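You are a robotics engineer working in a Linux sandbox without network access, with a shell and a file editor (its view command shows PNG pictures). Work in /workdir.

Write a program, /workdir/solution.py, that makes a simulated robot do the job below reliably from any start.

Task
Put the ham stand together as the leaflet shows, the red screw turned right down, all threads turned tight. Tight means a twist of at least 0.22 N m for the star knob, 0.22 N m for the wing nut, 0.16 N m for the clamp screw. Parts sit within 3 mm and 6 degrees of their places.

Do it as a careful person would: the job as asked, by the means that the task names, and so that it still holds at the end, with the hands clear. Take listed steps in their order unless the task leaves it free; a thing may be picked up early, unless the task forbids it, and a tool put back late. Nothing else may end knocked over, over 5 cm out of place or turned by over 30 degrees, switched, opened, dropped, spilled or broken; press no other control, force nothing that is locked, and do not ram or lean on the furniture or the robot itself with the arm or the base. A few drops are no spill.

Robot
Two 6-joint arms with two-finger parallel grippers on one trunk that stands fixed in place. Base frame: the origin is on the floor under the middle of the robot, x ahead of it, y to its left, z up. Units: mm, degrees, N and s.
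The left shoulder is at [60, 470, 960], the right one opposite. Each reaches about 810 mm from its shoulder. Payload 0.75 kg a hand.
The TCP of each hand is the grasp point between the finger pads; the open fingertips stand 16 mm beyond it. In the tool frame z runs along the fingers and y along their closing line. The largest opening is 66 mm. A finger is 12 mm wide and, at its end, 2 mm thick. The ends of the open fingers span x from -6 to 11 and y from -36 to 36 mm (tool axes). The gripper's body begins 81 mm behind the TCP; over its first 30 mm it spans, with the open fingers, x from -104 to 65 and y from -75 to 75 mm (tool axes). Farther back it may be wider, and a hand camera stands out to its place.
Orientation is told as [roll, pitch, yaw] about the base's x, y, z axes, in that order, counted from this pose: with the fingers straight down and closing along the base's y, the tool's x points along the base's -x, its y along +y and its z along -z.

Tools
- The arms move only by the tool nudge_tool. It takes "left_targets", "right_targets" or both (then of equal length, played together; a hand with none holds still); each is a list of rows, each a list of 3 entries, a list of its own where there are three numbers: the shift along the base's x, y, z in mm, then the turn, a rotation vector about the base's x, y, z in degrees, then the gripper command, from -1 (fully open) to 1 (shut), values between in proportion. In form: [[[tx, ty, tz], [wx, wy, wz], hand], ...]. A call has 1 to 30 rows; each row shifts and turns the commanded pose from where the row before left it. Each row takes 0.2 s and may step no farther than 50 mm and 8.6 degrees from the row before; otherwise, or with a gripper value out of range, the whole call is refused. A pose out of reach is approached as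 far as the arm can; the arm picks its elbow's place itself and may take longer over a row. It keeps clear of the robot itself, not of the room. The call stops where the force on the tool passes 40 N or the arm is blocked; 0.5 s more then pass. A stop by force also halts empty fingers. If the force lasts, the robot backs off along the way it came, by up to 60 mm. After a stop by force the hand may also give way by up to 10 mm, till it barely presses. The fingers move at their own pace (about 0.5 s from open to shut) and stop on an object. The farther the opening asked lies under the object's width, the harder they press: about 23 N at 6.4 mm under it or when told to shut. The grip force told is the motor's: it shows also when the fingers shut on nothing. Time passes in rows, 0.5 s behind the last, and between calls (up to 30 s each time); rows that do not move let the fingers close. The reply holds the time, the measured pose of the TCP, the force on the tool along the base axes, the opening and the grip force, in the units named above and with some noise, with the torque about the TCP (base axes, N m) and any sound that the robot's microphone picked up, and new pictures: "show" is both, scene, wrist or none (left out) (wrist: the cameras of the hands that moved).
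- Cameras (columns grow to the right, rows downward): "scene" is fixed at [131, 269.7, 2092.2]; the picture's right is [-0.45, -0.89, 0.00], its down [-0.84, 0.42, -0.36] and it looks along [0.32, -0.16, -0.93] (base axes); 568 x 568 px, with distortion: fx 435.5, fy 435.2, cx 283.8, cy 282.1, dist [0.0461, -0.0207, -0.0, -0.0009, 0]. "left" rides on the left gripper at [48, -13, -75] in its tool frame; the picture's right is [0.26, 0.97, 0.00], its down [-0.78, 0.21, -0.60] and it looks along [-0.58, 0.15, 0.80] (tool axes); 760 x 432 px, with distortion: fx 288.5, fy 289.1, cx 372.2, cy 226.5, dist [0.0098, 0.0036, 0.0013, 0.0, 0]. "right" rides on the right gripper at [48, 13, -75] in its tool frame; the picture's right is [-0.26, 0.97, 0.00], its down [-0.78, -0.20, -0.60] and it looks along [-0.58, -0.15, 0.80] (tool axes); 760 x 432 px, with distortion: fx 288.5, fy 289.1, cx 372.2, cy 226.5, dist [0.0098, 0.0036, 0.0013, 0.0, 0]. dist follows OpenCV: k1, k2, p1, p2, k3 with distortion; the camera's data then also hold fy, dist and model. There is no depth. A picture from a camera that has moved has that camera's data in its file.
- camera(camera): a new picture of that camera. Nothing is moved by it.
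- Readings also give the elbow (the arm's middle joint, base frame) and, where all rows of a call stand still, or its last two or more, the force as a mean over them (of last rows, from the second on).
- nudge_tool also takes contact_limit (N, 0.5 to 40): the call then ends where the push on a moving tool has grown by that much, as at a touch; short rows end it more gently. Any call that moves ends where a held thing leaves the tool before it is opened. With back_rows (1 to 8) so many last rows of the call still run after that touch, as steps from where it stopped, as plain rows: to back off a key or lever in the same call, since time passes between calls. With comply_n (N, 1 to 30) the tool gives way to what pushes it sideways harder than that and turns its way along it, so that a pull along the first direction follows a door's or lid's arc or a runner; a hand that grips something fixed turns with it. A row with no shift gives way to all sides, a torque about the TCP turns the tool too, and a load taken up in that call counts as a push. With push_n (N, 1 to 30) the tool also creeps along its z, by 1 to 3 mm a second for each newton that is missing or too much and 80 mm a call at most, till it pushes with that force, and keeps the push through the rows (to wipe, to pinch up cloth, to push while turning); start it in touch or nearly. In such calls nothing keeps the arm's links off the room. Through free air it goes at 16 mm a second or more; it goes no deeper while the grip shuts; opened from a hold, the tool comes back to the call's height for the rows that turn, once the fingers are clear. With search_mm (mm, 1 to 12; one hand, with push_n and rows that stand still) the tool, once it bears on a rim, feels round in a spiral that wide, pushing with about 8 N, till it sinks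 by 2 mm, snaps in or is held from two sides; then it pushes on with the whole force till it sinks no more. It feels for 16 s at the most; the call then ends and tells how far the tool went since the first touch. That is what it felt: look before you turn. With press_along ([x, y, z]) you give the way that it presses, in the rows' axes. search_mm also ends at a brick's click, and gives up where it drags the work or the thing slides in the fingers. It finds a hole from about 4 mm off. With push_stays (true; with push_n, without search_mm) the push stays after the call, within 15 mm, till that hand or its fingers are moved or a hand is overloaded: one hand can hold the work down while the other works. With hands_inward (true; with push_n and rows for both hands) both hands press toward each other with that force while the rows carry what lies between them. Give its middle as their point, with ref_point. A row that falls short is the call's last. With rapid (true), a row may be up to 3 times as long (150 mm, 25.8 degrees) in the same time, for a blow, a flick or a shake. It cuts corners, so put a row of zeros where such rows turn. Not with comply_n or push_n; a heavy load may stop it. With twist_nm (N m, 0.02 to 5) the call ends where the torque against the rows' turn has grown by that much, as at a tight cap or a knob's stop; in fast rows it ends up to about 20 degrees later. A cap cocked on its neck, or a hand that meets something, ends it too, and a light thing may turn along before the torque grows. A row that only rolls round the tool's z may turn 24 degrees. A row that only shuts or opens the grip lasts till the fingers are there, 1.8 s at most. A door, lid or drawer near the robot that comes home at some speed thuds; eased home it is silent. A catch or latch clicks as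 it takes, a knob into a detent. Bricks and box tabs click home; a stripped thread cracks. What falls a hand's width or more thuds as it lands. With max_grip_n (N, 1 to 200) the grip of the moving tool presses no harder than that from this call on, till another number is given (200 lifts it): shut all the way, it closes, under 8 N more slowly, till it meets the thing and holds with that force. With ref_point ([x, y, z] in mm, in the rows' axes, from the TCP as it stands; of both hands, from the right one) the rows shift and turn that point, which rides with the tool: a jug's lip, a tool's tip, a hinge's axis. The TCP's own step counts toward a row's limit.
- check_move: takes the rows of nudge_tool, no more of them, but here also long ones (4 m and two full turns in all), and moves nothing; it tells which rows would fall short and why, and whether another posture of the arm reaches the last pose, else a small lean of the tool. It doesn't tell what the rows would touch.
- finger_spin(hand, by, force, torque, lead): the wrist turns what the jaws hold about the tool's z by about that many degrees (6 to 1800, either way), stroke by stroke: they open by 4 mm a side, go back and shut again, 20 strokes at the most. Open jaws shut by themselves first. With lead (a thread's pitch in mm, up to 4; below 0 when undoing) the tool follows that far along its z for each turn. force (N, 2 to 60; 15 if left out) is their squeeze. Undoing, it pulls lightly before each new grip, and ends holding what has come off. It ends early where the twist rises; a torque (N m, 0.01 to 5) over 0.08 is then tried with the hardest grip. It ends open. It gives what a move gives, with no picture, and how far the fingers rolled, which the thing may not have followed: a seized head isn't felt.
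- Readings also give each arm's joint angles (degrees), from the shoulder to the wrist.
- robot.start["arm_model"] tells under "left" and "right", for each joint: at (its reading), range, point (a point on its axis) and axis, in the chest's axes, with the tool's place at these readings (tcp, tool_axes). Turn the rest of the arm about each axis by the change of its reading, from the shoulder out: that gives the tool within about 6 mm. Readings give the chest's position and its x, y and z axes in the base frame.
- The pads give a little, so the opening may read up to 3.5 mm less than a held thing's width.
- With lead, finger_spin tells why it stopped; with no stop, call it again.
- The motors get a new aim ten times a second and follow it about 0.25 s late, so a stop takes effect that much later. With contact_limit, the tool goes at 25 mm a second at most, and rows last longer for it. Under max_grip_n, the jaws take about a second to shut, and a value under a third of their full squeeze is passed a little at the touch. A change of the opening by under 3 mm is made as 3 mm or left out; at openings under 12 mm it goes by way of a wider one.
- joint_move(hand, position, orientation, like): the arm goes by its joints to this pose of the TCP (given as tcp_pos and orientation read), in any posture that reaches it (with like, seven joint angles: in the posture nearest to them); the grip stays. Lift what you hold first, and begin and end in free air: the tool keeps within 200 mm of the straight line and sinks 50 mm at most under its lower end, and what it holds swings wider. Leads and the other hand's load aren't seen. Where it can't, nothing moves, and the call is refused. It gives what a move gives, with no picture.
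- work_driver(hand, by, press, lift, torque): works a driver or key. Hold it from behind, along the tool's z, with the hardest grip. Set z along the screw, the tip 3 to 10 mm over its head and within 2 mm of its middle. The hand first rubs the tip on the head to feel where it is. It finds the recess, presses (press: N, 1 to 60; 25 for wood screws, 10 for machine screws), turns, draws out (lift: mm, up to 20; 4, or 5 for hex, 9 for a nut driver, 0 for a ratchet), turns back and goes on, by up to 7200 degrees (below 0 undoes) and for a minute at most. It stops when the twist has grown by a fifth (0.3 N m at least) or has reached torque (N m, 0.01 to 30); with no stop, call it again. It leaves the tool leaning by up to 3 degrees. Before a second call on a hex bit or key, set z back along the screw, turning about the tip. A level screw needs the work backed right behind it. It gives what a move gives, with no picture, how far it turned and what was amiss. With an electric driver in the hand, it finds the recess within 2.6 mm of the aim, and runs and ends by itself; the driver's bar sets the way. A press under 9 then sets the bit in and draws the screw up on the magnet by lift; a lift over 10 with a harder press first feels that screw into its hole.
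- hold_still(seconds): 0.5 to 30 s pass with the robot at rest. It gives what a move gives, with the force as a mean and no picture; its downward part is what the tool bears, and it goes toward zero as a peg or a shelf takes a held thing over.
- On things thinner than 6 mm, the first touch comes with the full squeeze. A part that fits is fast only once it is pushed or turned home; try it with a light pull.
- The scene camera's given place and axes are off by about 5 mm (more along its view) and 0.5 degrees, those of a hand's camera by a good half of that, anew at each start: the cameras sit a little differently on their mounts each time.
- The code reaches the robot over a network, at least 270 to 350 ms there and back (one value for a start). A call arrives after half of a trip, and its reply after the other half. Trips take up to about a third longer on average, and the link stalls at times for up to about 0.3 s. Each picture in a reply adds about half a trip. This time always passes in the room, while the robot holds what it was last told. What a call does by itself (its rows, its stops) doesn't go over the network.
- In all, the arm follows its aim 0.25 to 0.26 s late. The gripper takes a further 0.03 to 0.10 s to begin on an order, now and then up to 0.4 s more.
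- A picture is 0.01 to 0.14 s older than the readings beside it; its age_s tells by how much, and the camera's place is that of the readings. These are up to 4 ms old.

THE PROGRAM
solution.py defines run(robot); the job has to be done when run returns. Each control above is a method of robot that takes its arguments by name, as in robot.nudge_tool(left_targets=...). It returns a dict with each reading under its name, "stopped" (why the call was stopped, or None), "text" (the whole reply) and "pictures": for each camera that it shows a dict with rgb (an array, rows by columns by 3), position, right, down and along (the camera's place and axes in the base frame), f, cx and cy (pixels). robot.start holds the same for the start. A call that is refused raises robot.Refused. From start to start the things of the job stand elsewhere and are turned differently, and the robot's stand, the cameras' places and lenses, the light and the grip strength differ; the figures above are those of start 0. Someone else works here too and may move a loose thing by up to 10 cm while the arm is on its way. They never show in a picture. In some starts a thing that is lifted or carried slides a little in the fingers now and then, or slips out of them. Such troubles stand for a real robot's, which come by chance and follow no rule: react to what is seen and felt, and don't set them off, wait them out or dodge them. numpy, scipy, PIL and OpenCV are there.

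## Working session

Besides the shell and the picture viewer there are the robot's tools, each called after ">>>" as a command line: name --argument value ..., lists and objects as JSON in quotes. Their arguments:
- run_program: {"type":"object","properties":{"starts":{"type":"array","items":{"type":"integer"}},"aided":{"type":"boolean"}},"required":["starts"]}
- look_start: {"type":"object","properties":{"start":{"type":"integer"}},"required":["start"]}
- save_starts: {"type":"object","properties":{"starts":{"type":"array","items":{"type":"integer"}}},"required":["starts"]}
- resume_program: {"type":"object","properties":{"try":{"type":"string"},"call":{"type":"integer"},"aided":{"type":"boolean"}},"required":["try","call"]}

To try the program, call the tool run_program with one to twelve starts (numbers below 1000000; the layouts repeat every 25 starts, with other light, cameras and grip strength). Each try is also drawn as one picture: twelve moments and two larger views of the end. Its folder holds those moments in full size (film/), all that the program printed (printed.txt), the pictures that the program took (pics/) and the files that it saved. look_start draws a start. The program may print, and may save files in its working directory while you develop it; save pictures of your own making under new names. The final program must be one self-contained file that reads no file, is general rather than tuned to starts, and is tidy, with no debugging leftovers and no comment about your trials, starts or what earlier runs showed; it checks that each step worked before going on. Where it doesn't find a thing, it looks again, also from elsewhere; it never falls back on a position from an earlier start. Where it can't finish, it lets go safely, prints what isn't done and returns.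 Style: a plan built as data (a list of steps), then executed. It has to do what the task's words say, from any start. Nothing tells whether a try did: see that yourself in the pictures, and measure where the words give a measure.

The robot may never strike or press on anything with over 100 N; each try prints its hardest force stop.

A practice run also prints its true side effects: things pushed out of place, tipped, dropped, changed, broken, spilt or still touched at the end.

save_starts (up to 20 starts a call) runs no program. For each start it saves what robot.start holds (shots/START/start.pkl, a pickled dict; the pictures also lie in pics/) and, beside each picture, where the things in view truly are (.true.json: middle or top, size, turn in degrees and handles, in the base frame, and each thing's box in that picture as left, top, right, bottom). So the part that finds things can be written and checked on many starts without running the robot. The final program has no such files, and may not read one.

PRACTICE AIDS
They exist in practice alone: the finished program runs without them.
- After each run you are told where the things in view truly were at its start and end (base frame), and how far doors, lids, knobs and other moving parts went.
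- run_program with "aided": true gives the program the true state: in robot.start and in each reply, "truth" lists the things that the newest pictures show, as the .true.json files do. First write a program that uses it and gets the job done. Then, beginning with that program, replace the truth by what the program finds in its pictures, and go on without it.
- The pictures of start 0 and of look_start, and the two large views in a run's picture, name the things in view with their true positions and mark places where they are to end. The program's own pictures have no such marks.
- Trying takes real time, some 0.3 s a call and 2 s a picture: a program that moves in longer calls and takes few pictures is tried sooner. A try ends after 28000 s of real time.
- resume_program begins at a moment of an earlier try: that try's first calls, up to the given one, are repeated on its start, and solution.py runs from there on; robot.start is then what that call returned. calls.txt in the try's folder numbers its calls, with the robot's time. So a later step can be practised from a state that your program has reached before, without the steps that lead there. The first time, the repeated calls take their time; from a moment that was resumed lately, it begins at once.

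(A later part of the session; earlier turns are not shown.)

```bash
cd /workdir; ls -la src; wc -l src/*.py; cat train3.log; ps aux | grep train | head
```

```text
total 240
drwxr-xr-x  2 agent agent  4096 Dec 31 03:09 .
drwxr-xr-x 11 agent agent  4096 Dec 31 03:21 ..
-rw-r--r--  1 agent agent   362 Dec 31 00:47 00_head.py
-rw-r--r--  1 agent agent  5827 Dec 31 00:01 10_geometry.py
-rw-r--r--  1 agent agent  6949 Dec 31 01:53 20_shapes.py
-rw-r--r--  1 agent agent 10545 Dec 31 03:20 30_arm.py
-rw-r--r--  1 agent agent  7418 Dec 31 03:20 35_room.py
-rw-r--r--  1 agent agent  2848 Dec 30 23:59 38_net.py
-rw-r--r--  1 agent agent 10562 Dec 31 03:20 40_camera.py
-rw-r--r--  1 agent agent 10547 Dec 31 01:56 55_fit.py
-rw-r--r--  1 agent agent  3575 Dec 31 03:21 60_routes.py
-rw-r--r--  1 agent agent 17335 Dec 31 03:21 65_grasps.py
-rw-r--r--  1 agent agent 10279 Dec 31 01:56 70_bench.py
-rw-r--r--  1 agent agent 21819 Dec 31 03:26 80_job.py
-rw-r--r--  1 agent agent  2114 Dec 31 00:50 90_plan.py
-rw-r--r--  1 agent agent   397 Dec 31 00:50 95_run.py
-rw-r--r--  1 agent agent 97042 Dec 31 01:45 99_weights.py
    15 src/00_head.py
   168 src/10_geometry.py
   126 src/20_shapes.py
   222 src/30_arm.py
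   137 src/35_room.py
    58 src/38_net.py
   200 src/40_camera.py
   180 src/55_fit.py
    60 src/60_routes.py
   313 src/65_grasps.py
   195 src/70_bench.py
   434 src/80_job.py
    39 src/90_plan.py
    15 src/95_run.py
   807 src/99_weights.py
  2969 total
spots [16455, 2607, 4592, 2132, 4099, 3879, 3086, 1516, 5520, 2320, 3272, 4163, 2287, 10099, 3385, 10001, 7033] sprites [0, 150, 222, 152, 105, 84, 183, 84, 80, 132, 66, 58, 134]
spots [1984, 469, 803, 375, 748, 783, 772, 350, 379, 139, 131, 220, 161, 1221, 464, 1296, 698] sprites [0, 13, 20, 15, 5, 11, 31, 6, 14, 11, 2, 7, 11]
params 205871
2000 [0.6451 0.0369] [0.3428 0.0124] 405
4000 [0.619  0.0342] [0.347  0.0148] 927
6000 [0.6027 0.0346] [0.3195 0.0123] 1339
8000 [0.6015 0.0345] [0.3237 0.0129] 1713
10000 [0.6022 0.034 ] [0.3053 0.0121] 2120
agent     7785  0.0  0.0   4320  2580 ?        S    03:53   0:00 grep train
```

```bash
cd /workdir; cat src/00_head.py src/10_*.py src/20_*.py
```

```text
import base64
import io
import itertools
import lzma
from contextlib import suppress
from dataclasses import dataclass, field
from functools import cache, cached_property

import cv2
import numpy as np
from scipy.linalg import block_diag
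from scipy.spatial import ConvexHull
from scipy.spatial.transform import Rotation
from scipy.special import expit, softmax

# ---------------------------------------------------------------------------------------------
# Geometry. Poses are 4 x 4 matrices; lengths are mm. The world frame lies on the counter under
# the middle of the stand's board, x across the board away from the robot, y along it, z up.
# ---------------------------------------------------------------------------------------------
EX, EY, EZ = np.eye(3)
norm = np.linalg.norm


def unit(v):
    return v / np.maximum(norm(v, axis=-1, keepdims=True), 1e-12)


def turn(vector):
    """The rotation matrix of a rotation vector in degrees."""
    return cv2.Rodrigues(np.radians(np.asarray(vector, float)))[0]


def turn_vector(rotation):
    return np.degrees(Rotation.from_matrix(rotation[..., :3, :3]).as_rotvec())


def pose(position=(0, 0, 0), rotation=np.eye(3)):
    matrix = np.eye(4)
    matrix[:3, :3], matrix[:3, 3] = rotation, position
    return matrix


def spun(axis, degrees):
    return pose(rotation=turn(np.asarray(axis, float) * degrees))


def inverse(matrix):
    return pose(-matrix[:3, :3].T @ matrix[:3, 3], matrix[:3, :3].T)


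def apply(matrix, points):
    return np.asarray(points, float) @ matrix[:3, :3].T + matrix[:3, 3]


def shifted(matrix, offset):
    moved = matrix.copy()
    moved[..., :3, 3] += offset
    return moved


def backed(tool, distance):
    """A tool drawn back along its fingers."""
    return shifted(tool, -distance * tool[..., :3, 2])


def about(point, vector):
    """The motion that turns the world about a point by a rotation vector."""
    rotation = turn(vector)
    return pose(point - rotation @ point, rotation)


def blend(first, second, share):
    rotation = turn(share * turn_vector(second[:3, :3] @ first[:3, :3].T)) @ first[:3, :3]
    return pose(first[:3, 3] + share * (second[:3, 3] - first[:3, 3]), rotation)


def angle(a, b):
    return np.degrees(np.arccos(np.clip(np.sum(unit(a) * unit(b), axis=-1), -1, 1)))


def swing(a, b):
    """The shortest rotation vector that takes direction a to direction b."""
    axis = np.cross(a, b)
    if norm(axis) < 1e-9:
        axis = np.cross(a, EX if abs(a[0]) < 0.9 else EY)
    return unit(axis) * angle(a, b)


def heading(direction):
    return np.degrees(np.arctan2(direction[1], direction[0]))


def wrap(degrees, period=360):
    return (degrees + period / 2) % period - period / 2


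def box(xs, ys, zs):
    return np.array(list(itertools.product(xs, ys, zs)), float)


def lathe(profile, at=(0, 0), sides=28):
    """A convex body of revolution from (radius, height) pairs."""
    a = np.arange(sides) * 2 * np.pi / sides
    grow = 2 / (1 + np.cos(np.pi / sides))
    return np.concatenate([np.c_[at[0] + grow * r * np.cos(a), at[1] + grow * r * np.sin(a), np.full(sides, z)]
                           for r, z in profile])


def plate(outline, half):
    """A convex outline in the x-z plane, extruded to both sides along y."""
    return np.array([(x, y, z) for x, z in outline for y in (-half, half)], float)


def prism(outline, low, high):
    return np.array([(x, y, z) for x, y in outline for z in (low, high)], float)


def rounded(half_x, half_y, radius):
    a = np.radians(np.arange(0, 91, 22.5))
    return [(sx * (half_x - radius + radius * np.cos(t)), sy * (half_y - radius + radius * np.sin(t)))
            for sx in (-1, 1) for sy in (-1, 1) for t in a]


def copies(piece, count):
    return [apply(spun(EZ, 360 * k / count), piece) for k in range(count)]


def star(tip, valley, low, high):
    """A six-lobed grip."""
    edge = [(0, tip), (6, tip - 0.12 * (tip - valley)), (14, tip - 0.5 * (tip - valley)), (30, valley)]
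    lobe = [(r * np.cos(np.radians(a)), s * r * np.sin(np.radians(a))) for a, r in edge for s in (-1, 1)]
    return copies(prism(lobe + [(0, 0)], low, high), 6)


def bore(x, radius, z, up, y=0.0):
    """The mouth of a round hole: its rim and the way it faces."""
    return lathe([(radius, z)], (x, y)), up * EZ


def through(xs, radius, height):
    return [bore(x, radius, z, up) for x in xs for z, up in ((0, -1), (height, 1))]


def planes_of(piece):
    planes = ConvexHull(piece).equations
    return planes[np.unique(planes.round(5), axis=0, return_index=True)[1]]


def edges_of(piece, spacing):
    """Short stretches of a convex piece's edges: the middle, the stretch and the two faces' planes of each."""
    hull, rows = ConvexHull(piece), []
    for face, k in itertools.product(range(len(hull.simplices)), range(3)):
        other = hull.neighbors[face, k]
        if other > face and hull.equations[face, :3] @ hull.equations[other, :3] < 0.99999:
            rows += [np.r_[row, hull.equations[face], hull.equations[other]]
                     for row in stretches(*piece[np.delete(hull.simplices[face], k)], spacing)]
    return np.array(rows)


def stretches(start, stop, spacing):
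    count = int(norm(stop - start) / spacing) + 1
    return [np.r_[start + (stop - start) * (k + 0.5) / count, (stop - start) / count] for k in range(count)]


def skin(pieces, spacing):
    """Points that cover the surfaces of convex pieces, their corners among them."""
    points = [np.vstack(pieces)]
    for piece in pieces:
        for a, b, c in piece[ConvexHull(piece).simplices]:
            steps = int(2 * max(norm(b - a), norm(c - a), norm(c - b)) / spacing) + 1
            u, v = np.mgrid[:steps + 1, :steps + 1].reshape(2, -1) / steps
            points.append((a + np.outer(u, b - a) + np.outer(v, c - a))[u + v < 1.0001])
    points = np.vstack(points)
    return points[np.unique(np.floor(points / spacing), axis=0, return_index=True)[1]]


def carry(poses, points):
    """Points as each of many poses places them."""
    return np.swapaxes(poses[..., :3, :3] @ points.T + poses[..., :3, 3:], -1, -2)


def cross_matrix(vectors):
    return -np.cross(vectors[..., None, :], np.eye(3))


# ---------------------------------------------------------------------------------------------
# The kit. A part's frame has its origin in the middle of its underside and z up as it is built in.
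# ---------------------------------------------------------------------------------------------
@dataclass
class Shape:
    """A union of convex pieces."""
    pieces: list
    mouths: list = field(default_factory=list)
    symmetry: int = 1       # turns about z that leave it the same; 0 for a round thing
    flips: bool = False     # whether it is the same upside down
    hollow: tuple = (0, 0)  # half the size of a cavity that is open at the top

    def __post_init__(self):
        self.corners = np.vstack(self.pieces)
        self.planes = [planes_of(piece) for piece in self.pieces]
        self.low, self.high = self.corners.min(0), self.corners.max(0)
        self.middle = (self.low + self.high) / 2
        self.radius = norm(self.corners - self.middle, axis=1).max()

    @cached_property
    def bulk(self):
        """The middle of its volume."""
        return np.average([piece.mean(0) for piece in self.pieces], axis=0,
                          weights=[ConvexHull(piece).volume for piece in self.pieces])

    @cached_property
    def skin(self):
        points = skin(self.pieces, 4.0)
        return points[(abs(points[:, :2]) >= self.hollow).any(1) | (points[:, 2] < 2)]

    @cached_property
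    def edges(self):
        return np.vstack([edges_of(piece, 1.5 + self.radius / 40) for piece in self.pieces])

    @cached_property
    def rims(self):
        """Short stretches of the mouths' rims: the middle, the stretch, the way out of the hole and the way it faces."""
        rows = [np.r_[row, unit(row[:3] - rim.mean(0)), facing] for rim, facing in self.mouths
                for a, b in zip(rim, np.roll(rim, -1, 0)) for row in stretches(a, b, 2.5)]
        return np.reshape(rows, (-1, 12))

    def hit(self, origin, rays):
        """How far along each ray from one point the shape is met."""
        nearest = np.full(len(rays), np.inf)
        for planes in self.planes:
            slope = rays @ planes[:, :3].T
            reach = -(planes[:, :3] @ origin + planes[:, 3]) / np.where(abs(slope) < 1e-9, 1e-9, slope)
            enter, leave = np.where(slope < -1e-9, reach, 0).max(1), np.where(slope >= -1e-9, reach, np.inf).min(1)
            nearest = np.where(enter < leave, np.minimum(nearest, enter), nearest)
        return nearest

    def distance(self, points):
        """How far points lie outside the shape (below zero: inside), at least."""
        return np.min([(points @ p[:, :3].T + p[:, 3]).max(-1) for p in self.planes], axis=0)


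def square_mouth(half_x, half_y, z, y=0.0):
    return np.array([(1, 1, 0), (-1, 1, 0), (-1, -1, 0), (1, -1, 0)]) * (half_x, half_y, 0) + (0.0, y, z), EZ


WING = [(6, 1), (11.4, 1.7), (18.3, 8.5), (20, 15), (18, 19), (13, 19.6), (7.2, 10)]
PARTS = {
    'ring': Shape([lathe([(19, 0), (19, 10)])], through([0], 4.6, 10), 0, True),
    'column': Shape([lathe([(15, 0), (15, 12), (12, 14.5)]),
                     lathe([(12, 14.5), (13.6, 22), (15, 30), (14.4, 40), (12.9, 52), (12.5, 65)]),
                     lathe([(12.5, 65), (15, 68), (15, 80)])], through([0], 4.6, 80), 0),
    'sleeve': Shape([lathe([(9, 0), (9, 30)])], through([0], 4.6, 30), 0, True),
    'yoke': Shape(copies(plate([(64, 0), (64, 28), (32, 28), (9, 11), (9, 0)], 13), 2)
                  + [box((-9, 9), (-13, 13), (0, 11))], through([-48, 48], 4.8, 28), 2),
    'bar': Shape([box((-64, 64), (-13, 13), (0, 12))],
                 through([-48, 48], 4.8, 12) + through([0], 4.3, 12), 2, True),
    'knob': Shape([lathe([(9, 0), (9, 16.3)])] + star(17, 13.2, 16.3, 27), [bore(0, 4.3, 0, -1)], 6),
    'screw': Shape([lathe([(3.1, 0), (3.9, 0.8), (3.9, 24.5)]), lathe([(8, 24.5), (8, 32.8)])]
                   + star(15, 11.2, 32.8, 43.1), [], 6),
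    'foot': Shape([box((-60, 60), (-22, 22), (0, 8)), box((-12, 12), (-12, 12), (8, 28))],
                  through([-44, 44], 4.8, 8) + [square_mouth(6.5, 6.5, 28)], 2),
    'nut': Shape([lathe([(8, 0), (8, 10)])] + copies(plate(WING, 1.4), 2), through([0], 4.2, 10), 2),
    'cradle': Shape([box((-6, 6), (-6, 6), (0, 25))]
                    + copies(plate([(0, 24), (50, 51), (48, 55), (0, 30)], 18.5), 2), [], 2),
    'dish': Shape([np.vstack([prism(rounded(55, 28, 7), 4, 18), prism(rounded(52, 25, 6), 0, 0)])], [], 2, hollow=(52.5, 25.5)),
    'pin': Shape([lathe([(5, 0), (6, 1), (6, 59), (5, 60)])], [], 0, True),
}

# The ways a part may be found lying, as the direction in its frame that points up.
UP, DOWN, SIDE = (0, 0, 1), (0, 0, -1), (0, 1, 0)
LIES = {'ring': [UP, SIDE], 'column': [UP, DOWN, SIDE], 'sleeve': [UP, SIDE], 'yoke': [UP, DOWN, SIDE],
        'bar': [UP, SIDE], 'knob': [UP, DOWN, SIDE], 'screw': [UP, DOWN, SIDE, (1, 1, 0)], 'foot': [UP, DOWN, SIDE, (1, 0, -4)],
        'nut': [UP, DOWN, SIDE, (1, 1.7, 0), (-1, 1.7, 0)], 'cradle': [UP, DOWN, SIDE, (-1.1, 0, 1)],
        'dish': [UP], 'pin': [UP, SIDE]}


def attitudes(kind, ups, step):
    """The distinct rotations, so many degrees apart, in which one of these directions of a part points up."""
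    found, symmetry = [], PARTS[kind].symmetry
    for up in unit(np.array(ups, float)):
        period = 360 if abs(up[2]) < 1 else 360 / symmetry if symmetry else step
        found += [turn(yaw * EZ) @ turn(swing(up, EZ)) for yaw in np.arange(0, period, step)]
    return found


MAT_TOP, DECK = 8.0, 33.0
ROD_Y, ROD_X, ROD_TOP = 155.0, 48.0, 205.5
STUD_Y, STUD_X, STUD_TOP = -145.0, 44.0, 53.0
PIN_Y, PIN_X = -62.0, 55.0
RECESS_Y = 34.8
BOARD = Shape([box((-75, 75), (-200, 200), (MAT_TOP, DECK))],
              [bore(x, 6.6, DECK, 1, PIN_Y) for x in (-PIN_X, PIN_X)] + [square_mouth(29, 56, DECK, RECESS_Y)])
RODS, STUDS = ([lathe([(4, DECK), (4, top - 0.8), (3.2, top)], (side * x, y), 20) for side in (-1, 1)]
               for x, y, top in ((ROD_X, ROD_Y, ROD_TOP), (STUD_X, STUD_Y, STUD_TOP)))
POSTS = Shape(RODS + STUDS)
LEAFLET = Shape([plate([(-96.5, 0), (-95.5, 0), (53, 260), (52, 260)], 210)])     # its printed face
LEAFLET_STAND = plate([(-98, 0), (98, 0), (52, 266)], 212)

# One finger of a shut gripper, and the rest of the hand, in the tool's frame.
FINGER = [np.vstack([box((-2, 8.5), (0, 2), (16,)), box((-24, 21), (5, 27), (-45,))]),
          np.vstack([plate([(15 + 14 * np.cos(a), -53 + 14 * np.sin(a)) for a in np.radians(range(-30, 111, 20))], 10)
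                     + (0, 15.5, 0), box((-35, 17), (6, 25), (-74,)), box((-30,), (5, 27), (-45,))])]
HAND_BODY = [box((-30, 22), (-75, 75), (-108, -76)), box((22, 65), (-24, 24), (-108, -73)),
             box((-125, -57), (-21, 21), (-145, -90)), box((-57, 12), (-21, 21), (-140, -108)),
             lathe([(36, -137), (36, -215)], sides=12)]


def fingers(opening):
    return [(piece + (0, opening / 2, 0)) * (1, side, 1) for side in (-1, 1) for piece in FINGER]
```

```bash
cd /workdir; cat src/30_arm.py src/35_room.py src/38_net.py
```

```text
# ---------------------------------------------------------------------------------------------
# The arms. Joint angles are degrees, poses here are told from the shoulder.
# ---------------------------------------------------------------------------------------------
ELBOW_OUT, UPPER_ARM, FOREARM, HAND = 60.0, 300.0, 300.0, 199.8
SHOULDERS = {'left': np.array([60.0, 470.0, 960.0]), 'right': np.array([60.0, -470.0, 960.0])}
JOINT_LOW = np.array([-170, -95, 24, -165, 12, -168.0])
JOINT_HIGH = np.array([170, 67, 160, 165, 123, 168.0])
FINGERS_DOWN = np.diag([-1.0, 1.0, -1.0])
WIDEST = 66.0
COUNTER = 900.0


class Trouble(Exception):
    """Something did not come out as it should."""


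class Stopped(Trouble):
    """The robot ended a move early."""


class NoWay(Trouble):
    """Something stands between the arm and its goal."""


class Lost(Trouble):
    """A part is not where it was thought to be."""


def hinge(axis, degrees):
    """Rotation matrices about the base's y (axis 1) or z (axis 2) for an array of angles."""
    c, s = np.cos(np.radians(degrees)), np.sin(np.radians(degrees))
    i, j = (axis + 1) % 3, (axis + 2) % 3
    matrix = np.zeros(np.shape(degrees) + (3, 3))
    matrix[..., axis, axis], matrix[..., i, i], matrix[..., j, j] = 1, c, c
    matrix[..., i, j], matrix[..., j, i] = -s, s
    return matrix


def links(joints):
    """The elbow's and the wrist's place and the tool's rotation."""
    q = np.moveaxis(np.asarray(joints, float), -1, 0)
    upper = hinge(2, q[0]) @ hinge(1, q[1])
    fore = upper @ hinge(1, q[2])
    elbow = upper @ np.array([ELBOW_OUT, 0, UPPER_ARM])
    return elbow, elbow + FOREARM * fore[..., 2], fore @ hinge(2, q[3]) @ hinge(1, q[4]) @ hinge(2, q[5])


def forward(joints):
    _, wrist, rotation = links(joints)
    tool = np.zeros(wrist.shape[:-1] + (4, 4))
    tool[..., :3, :3], tool[..., :3, 3], tool[..., 3, 3] = rotation, wrist + HAND * rotation[..., 2], 1
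    return tool


def backward(tool):
    """The joint angles for tool poses, elbow up; out of reach, the elbow's angle is below its range."""
    wrist = tool[..., :3, 3] - HAND * tool[..., :3, 2]
    upper, lead = np.hypot(ELBOW_OUT, UPPER_ARM), np.arctan2(ELBOW_OUT, UPPER_ARM)
    bend = np.arccos(np.clip((np.sum(wrist ** 2, -1) - upper ** 2 - FOREARM ** 2) / (2 * upper * FOREARM), -1, 1))
    waist = np.degrees(np.arctan2(wrist[..., 1], wrist[..., 0]))
    shoulder = np.degrees(np.arctan2(np.hypot(wrist[..., 0], wrist[..., 1]), wrist[..., 2]) - lead
                          - np.arctan2(FOREARM * np.sin(bend), upper + FOREARM * np.cos(bend)))
    elbow = np.degrees(bend + lead)
    w = np.swapaxes(hinge(2, waist) @ hinge(1, shoulder + elbow), -1, -2) @ tool[..., :3, :3]
    hand = np.degrees([np.arctan2(w[..., 1, 2], w[..., 0, 2]), np.arccos(np.clip(w[..., 2, 2], -1, 1)),
                       np.arctan2(w[..., 2, 1], -w[..., 2, 0])])
    return np.stack([waist, shoulder, elbow, *hand], -1)


def leeway(joints):
    """How many degrees the joint that is nearest to the end of its working range has left."""
    return np.minimum(joints - JOINT_LOW, JOINT_HIGH - joints).min(-1)


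def aim(bearing, tilt, roll=0.0):
    """The tool's rotation with the fingers leaning out of the vertical toward a bearing."""
    return hinge(2, bearing) @ hinge(1, -np.asarray(tilt)) @ FINGERS_DOWN @ hinge(2, -np.asarray(roll))


def droop(joints):
    """How far the soft joints give way to the arm's weight, and the friction that holds each back."""
    elbow, wrist, rotation = links(joints)
    q = np.moveaxis(np.asarray(joints, float), -1, 0)
    hand, fore = wrist + HAND / 2 * rotation[..., 2], (elbow + wrist) / 2
    upper = 0.4 * elbow + 0.7 * fore + 0.9 * hand
    lower = 0.7 * fore + 0.9 * hand - 1.6 * elbow
    outward = hinge(2, q[0])[..., 0]
    shoulder, bend, none = np.sum(upper * outward, -1) / 102, np.sum(lower * outward, -1) / 102, 0 * q[0]
    pitch_axis = (hinge(2, q[0]) @ hinge(1, q[1] + q[2]) @ hinge(2, q[3]))[..., 1]
    load = np.cross(hand - wrist, -EZ) * 0.9 / 102
    sag = [none, 0.16 * shoulder, 0.17 * bend, 0.8 * np.sum(load * unit(wrist - elbow), -1),
           0.3 * np.sum(load * pitch_axis, -1), none]
    friction = [none + 0.28, 0.15 + 0.06 * abs(shoulder), none + 0.45, none + 0.13, none + 0.11, none + 0.22]
    return np.stack(sag, -1), np.stack(friction, -1)


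class Arm:
    """One arm: its readings, its calibration and the rows that move it."""

    def __init__(self, robot, side):
        self.robot, self.side = robot, side
        self.read(robot.start)
        self.base = pose(SHOULDERS[side])       # the shoulder in the world
        self.offsets = np.zeros(6)              # true joint angles less their readings
        self.given_mount = inverse(forward(self.joints)) @ self.camera_pose(robot.start['pictures'][side])
        self.mount = self.given_mount           # the camera in the tool's frame
        self.way = np.zeros(6)                  # the way that each joint has last moved
        self.aimed = self.joints - 0.75 * droop(self.joints)[0]
        self.width = self.opening
        self.hand = 1 if side == 'left' else -1
        self.parked = backward(pose([190, 0, 200], aim(0, 0))) + 60 * self.hand * np.eye(6)[0]

    def read(self, reply):
        side = self.side
        rotation = Rotation.from_euler('xyz', reply[side + '_orientation'], degrees=True).as_matrix()
        self.joints = backward(pose(reply[side + '_tcp_pos'] - SHOULDERS[side], rotation @ FINGERS_DOWN))
        self.opening = reply[side + '_opening']
        self.force, self.torque = np.array(reply[side + '_ft_force']), np.array(reply[side + '_wrist_torque'])

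    def camera_pose(self, picture):
        return shifted(picture_pose(picture), -SHOULDERS[self.side])

    def place(self, joints):
        """Where the tool truly is at these readings."""
        return self.base @ forward(joints + self.offsets)

    def solve(self, tool):
        return backward(inverse(self.base) @ tool) - self.offsets

    @property
    def tool(self):
        return self.place(self.joints)

    def send(self, aims, wait=False, **options):
        """Commands joint angles as rows, after waiting for the fingers if told so."""
        last, grip = forward(self.aimed), float(np.clip(1 - 2 * self.width / WIDEST, -1, 1))
        rows = [[[0, 0, 0], [0, 0, 0], grip]] * wait
        for joints in aims:
            goal = forward(joints)
            shift, spin = goal[:3, 3] - last[:3, 3], turn_vector(goal[:3, :3] @ last[:3, :3].T)
            count = int(max(norm(shift) / 49, norm(spin) / 8.5)) + 1
            rows += [[(shift / count).tolist(), (spin / count).tolist(), grip]] * count
            last, self.aimed = goal, joints
        for first in range(0, len(rows), 30):
            reply = self.robot.nudge_tool(**{self.side + '_targets': rows[first:first + 30]}, **options)
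            self.read(reply)
            if reply['stopped']:
                self.way[:] = 0
                self.anchor()
                raise Stopped(reply['stopped'])

    def anchor(self):
        """In free air: takes the readings as the result of what was last commanded."""
        sag, friction = droop(self.joints)
        self.aimed = self.joints - sag + friction * self.way

    def follow(self, path, free=True, **options):
        """Goes along joint angles, leading each joint by its sag and its friction."""
        path, reached, ways = np.asarray(path), self.joints.copy(), []
        for joints in path:
            moves = abs(joints - reached) > 0.08
            self.way[moves], reached[moves] = np.sign(joints - reached)[moves], joints[moves]
            ways.append(self.way.copy())
        sag, friction = droop(path)
        self.send(path - sag + friction * ways, **options)
        if free:
            self.anchor()

    def travel(self, stops):
        """Goes by the joints through some postures, easing off at the end."""
        path = [self.joints]
        for stop in stops:
            start = path[-1]
            count = int(max(norm((forward(stop) - forward(start))[:3, 3]) / 40, norm(stop - start) / 11)) + 1
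            path += [start + (stop - start) * k / count for k in range(1, count + 1)]
        ending = [path[-2] + (path[-1] - path[-2]) * share for share in (0.6, 0.9, 1.0)]
        self.follow(path[1:-1] + ending)

    def slide(self, goal, pace=12.0, **options):
        """Moves the tool straight to a pose, so many mm a row."""
        start = self.tool
        spin = norm(turn_vector(goal[:3, :3] @ start[:3, :3].T))
        count = int(max(norm(goal[:3, 3] - start[:3, 3]) / pace, spin / 6)) + 1
        shares = np.r_[np.arange(1, count), count - 0.3, count] / count
        self.follow(self.solve(np.array([blend(start, goal, share) for share in shares])), **options)

    def wrist_fix(self, joints, points, goals, weights):
        """Joint angles, changed at the wrist alone, that bring some points of the tool nearest to their goals."""
        placed = carry(self.place(joints + np.r_[np.zeros((1, 6)), 0.1 * np.eye(6)[3:]]), points) @ weights
        slope = (placed[1:] - placed[0]).reshape(3, -1) / 0.1
        step = np.linalg.solve(slope @ slope.T + 0.1 * np.eye(3), slope @ (goals @ weights - placed[0]).ravel())
        return joints + np.r_[0, 0, 0, step]

    def trim(self, goal, points, weights, tolerance=0.4):
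        """Makes up for what friction has left undone, with the finer joints of the wrist if it can; tells what is left."""
        goals = apply(goal, points)

        def miss(joints):
            return norm((apply(self.place(joints), points) - goals) @ weights, axis=1).max()

        for _ in range(6):
            if miss(self.joints) > tolerance:
                fixed = self.wrist_fix(self.joints, points, goals, weights)
                self.follow([fixed if miss(fixed) < 0.85 * tolerance else self.solve(goal)])
        return miss(self.joints)

    def relax(self):
        """Takes the push off what the hand touches."""
        self.way[:] = 0
        self.follow([self.joints], free=False)

    def grip(self, width):
        self.width = width
        self.send([], wait=True)

    def look(self, held_width=0.0):
        """A view from the hand; a held thing spreads the fingers a little more than they read."""
        picture = self.robot.camera(camera=self.side)['pictures'][self.side]
        joints = backward(self.camera_pose(picture) @ inverse(self.given_mount))
        return View(picture, self, joints, np.clip(held_width - 0.5, self.opening, self.opening + 4))


# ---------------------------------------------------------------------------------------------
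# What stands in the way.
# ---------------------------------------------------------------------------------------------
MAT = box((-110, 110), (-550, 550), (0, MAT_TOP))
WORKPLACE = [box((-134, 460), (-880, 880), (-30, 0)), MAT]
FITTINGS = ([lathe([(4.5, 0), (4.5, 19)], (70, y)) for y in (270, 340, 410, 470)]
            + [box((-22, 25), (y - 5, y + 5), (0, 16)) for y in (495, 445, -285, -335)]
            + [box((53, 87), (-414, -251), (0, 33)), box((54, 86), (-501, -469), (0, 25))]
            + [box((-86, -75), (y - 15, y + 15), (0, 25)) for y in (-115, 115)]
            + [box((-15, 15), (y - 5.5, y + 5.5), (0, 25)) for y in (-205.5, 205.5)])
CLUTTER = [box((395, 460), (-880, 880), (0, 330)), box((320, 400), (90, 880), (0, 330)),
           box((-130, 110), (600, 880), (0, 4)), box((-80, 60), (615, 880), (0, 35)), box((170, 330), (715, 880), (0, 35)),
           box((158, 330), (454, 690), (0, 16)), box((198, 330), (480, 660), (0, 55)), box((186, 330), (260, 434), (0, 16)),
           box((155, 262), (133, 206), (0, 33)), box((160, 400), (-880, -685), (0, 25)), lathe([(72, 0), (72, 73)], (27, -690)),
           prism([(222, -530), (240, -680), (400, -680), (400, -505)], 0, 200)]
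FURNITURE = Shape([MAT] + FITTINGS[4:10])
FINGER_SKIN = np.vstack([skin([np.vstack([FINGER[0][:4], (FINGER[0][:4] + FINGER[0][4:]) / 2])], 3.0),
                         skin(FINGER, 7.0)])
BODY_SKIN = skin(HAND_BODY, 11.0)
BODY_MARGIN = 5.0


def finger_skin(opening):
    return np.vstack([(FINGER_SKIN + (0, opening / 2, 0)) * (1, side, 1) for side in (-1, 1)])


class Relief:
    """Solids as seen from above: the height of what stands on each square millimetre."""
    CORNER, SIZE = np.array([-260, -880]), np.array([720, 1760])
    REACHES = (0, 1, 2, 4, 7, 12, 20)
    LINK_RADIUS = 42

    def __init__(self, solids, ground=None):
        top = np.full(self.SIZE, -400, np.float32) if ground is None else ground.top.copy()
        for solid in solids:
            self.stamp(top, solid)
        self.top, self.spread = top, None

    def stamp(self, top, solid):
        low = np.clip(np.floor(solid.min(0)[:2]) - self.CORNER, 0, self.SIZE).astype(int)
        high = np.clip(np.ceil(solid.max(0)[:2]) + 1 - self.CORNER, 0, self.SIZE).astype(int)
        x, y = np.ogrid[low[0]:high[0], low[1]:high[1]]
        roof, floor = np.inf, -np.inf
        for a, b, c, d in planes_of(solid):
            height = -(a * (x + self.CORNER[0]) + b * (y + self.CORNER[1]) + d - 0.3) / (c if abs(c) > 1e-6 else 1e-6)
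            roof, floor = (np.minimum(roof, height), floor) if c > -1e-6 else (roof, np.maximum(floor, height))
        patch = top[low[0]:high[0], low[1]:high[1]]
        np.maximum(patch, np.where(roof >= floor, roof - 0.3, -400), out=patch)

    def levels(self):
        """The relief, widened by each of the reaches and by the radius of the arm's links."""
        if self.spread is None:
            level, self.spread = np.round(self.top * 10).astype(np.int16), []
            for reach in range(self.REACHES[-1] + 1):
                if reach in self.REACHES:
                    self.spread.append(level.ravel())
                level = cv2.dilate(level, cv2.getStructuringElement((cv2.MORPH_CROSS, cv2.MORPH_RECT)[reach % 2], (3, 3)))
            side = 2 * (self.LINK_RADIUS - self.REACHES[-1]) - 9
            self.spread.append(cv2.dilate(level, np.ones((side, side), np.uint8)).ravel())
        return self.spread

    def cells(self, points):
        x = np.clip((points[..., 0] + (0.5 - self.CORNER[0])).astype(np.int32), 0, self.SIZE[0] - 1)
        y = np.clip((points[..., 1] + (0.5 - self.CORNER[1])).astype(np.int32), 0, self.SIZE[1] - 1)
        return x * self.SIZE[1] + y

    def height(self, points, reach=0):
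        return self.levels()[self.REACHES.index(reach)][self.cells(np.asarray(points))] / 10

    def clearance(self, poses, points):
        """The room, up to 20 mm, that is left round some points in each of many poses (below zero: they touch)."""
        levels, rooms = self.levels(), []
        for some in np.array_split(np.float32(poses), len(poses) // 100 + 1):
            placed = carry(some, np.float32(points))
            cells, z = self.cells(placed), 10 * placed[..., 2]
            room = np.full(z.shape, float(self.REACHES[-1]), np.float32)
            near = z < levels[-2][cells] + 10 * self.REACHES[-1]
            cells, z = cells[near], z[near]
            gaps = [reach ** 2 + (np.maximum(z - level[cells], 0) / 10) ** 2 for reach, level in zip(self.REACHES, levels[1:-1])]
            room[near] = np.minimum(np.sqrt(np.min(gaps, axis=0)), (z - levels[0][cells]) / 10)
            rooms.append(room.min(-1))
        return np.concatenate(rooms)

    def room_for(self, arm, joints, points=None):
        """The clearance of an arm in each of some postures, with these points (tool frame) beside its body."""
        tools = arm.place(joints)
        elbow, wrist, _ = links(joints + arm.offsets)
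        line = apply(arm.base, elbow[:, None] + (wrist - elbow)[:, None] * np.linspace(0, 1, 12)[:, None])
        room = np.minimum((line[..., 2] - self.levels()[-1][self.cells(line)] / 10).min(-1) - self.LINK_RADIUS,
                          self.clearance(tools, BODY_SKIN) - BODY_MARGIN)
        return room if points is None else np.minimum(room, self.clearance(tools, points))


@cache
def ground():
    return Relief(WORKPLACE + BOARD.pieces)


@cache
def furnishings():
    return Relief(FITTINGS + CLUTTER)


class Room:
    """The ground, which the fingertips may come close to, and the things on it, which they should not."""

    def __init__(self, solids, shunned=()):
        self.things, self.shunned = Relief(solids, furnishings()), shunned      # tool poses that have brought no luck
        self.whole = Relief([], ground())
        np.maximum(self.whole.top, self.things.top, out=self.whole.top)

    def risk(self, arm, tools, opening):
        """How bad each of these tool poses is: infinite if out of reach or in touch with something."""
        joints, points = arm.solve(tools), finger_skin(opening)
        risk = np.where(leeway(joints) > 0, 3 * np.exp(-abs(leeway(joints)) / 4), np.inf)
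        for other in self.shunned:
            risk += 4 * np.exp(-np.sum(((tools - other) / (0.45, 0.45, 0.45, 15)) ** 2, axis=(1, 2)))
        for measure, least, weight, fade in ((lambda some: ground().clearance(tools[some], points), 0.8, 3, 1.5),
                                             (lambda some: self.whole.room_for(arm, joints[some]), 0, 5, 3),
                                             (lambda some: self.things.clearance(tools[some], points), 0.8, 10, 2.5)):
            some = np.isfinite(risk)
            if some.any():
                room = measure(some)
                risk[some] += np.where(room > least, weight * np.exp(-abs(room) / fade), np.inf)
        return risk

    def risk_along(self, arm, stages, opening):
        """The worst risk that each of some tools meets in going through stages."""
        risk = np.zeros(len(stages[0]))
        for tools in stages:
            risk[leeway(arm.solve(tools)) <= 0] = np.inf
        for tools in stages:
            some = np.isfinite(risk)
            risk[some] = np.maximum(risk[some], self.risk(arm, tools[some], opening))
        return risk


# ---------------------------------------------------------------------------------------------
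# A small U-net tells for each 2 x 2 pixels what they show, and whether it is the mouth of a hole.
# ---------------------------------------------------------------------------------------------
LABELS = ['nothing', *PARTS, 'board', 'post', 'leaflet', 'hole']


@cache
def network():
    """Its layers as (kernel, bias). Each stored filter serves four times, a quarter turn further each time."""
    stream, arrays, layers = io.BytesIO(lzma.decompress(base64.b85decode(''.join(WEIGHTS.split())))), [], []
    while header := stream.read(20):
        *sizes, scale = np.frombuffer(header, np.float32)
        arrays.append(scale * np.frombuffer(stream.read(int(np.prod(sizes))), np.int8).reshape(np.array(sizes, int)))
    for kernel, bias in zip(arrays[::2], arrays[1::2]):
        if bias.size == len(LABELS):
            layers.append((np.tile(kernel, (4, 1)), bias[0]))
        else:
            turned = [np.rot90(np.roll(kernel, k * kernel.shape[2] // 4 * bool(layers), 2), k) for k in range(4)]
            layers.append((np.concatenate(turned, 3), np.tile(bias[0], 4)))
    return layers


def segment(rgb, masked):
    """For each label a picture of half the size: its chance, from 0 to 255."""
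    layers = iter(network())

    def convolve(x, stride=1):
        kernel, bias = next(layers)
        margin, (height, width, _) = (len(kernel) - stride) // 2, x.shape
        wide, total = np.pad(x, ((margin, margin), (margin, margin), (0, 0))), 0
        for i, j in np.ndindex(kernel.shape[:2]):
            total += wide[i:i + height:stride, j:j + width:stride] @ kernel[i, j]
        return total + bias

    def block(x):
        return x + convolve(np.maximum(convolve(x / np.sqrt(np.mean(x * x, 2, keepdims=True) + 0.1)), 0))

    def doubled(x):
        return cv2.resize(x, None, fx=2, fy=2)

    rows, columns = masked.shape
    colours = np.log((rgb + 12.0) / 100) @ [(0.55, 4, -2.5), (0.55, -4, -2.5), (0.55, 0, 5)]
    x = np.tile(np.float32([0, 0, 0, 1]), (rows + -rows % 32, columns + -columns % 32, 1))
    x[:rows, :columns] = np.dstack([colours * (masked == 0)[..., None], masked])
    x, skips, scores = np.maximum(convolve(x, 2), 0), [], 0
    for _ in range(4):
        skips.append(x)
        x = block(convolve(np.max([x[::2, ::2], x[::2, 1::2], x[1::2, ::2], x[1::2, 1::2]], axis=0)))
    x = block(x)
    for depth in (3, 2, 1, 0):
        x = block(skips[depth] + doubled(convolve(x)))
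        if depth < 3:
            scores = convolve(x) + (doubled(scores) if depth < 2 else 0)
    scores = np.moveaxis(scores[:rows // 2, :columns // 2], 2, 0)
    chances = np.concatenate([softmax(scores[:-1], axis=0), expit(scores[-1:])])
    return dict(zip(LABELS, np.ascontiguousarray(chances * 255 + 0.5).astype(np.uint8)))
```

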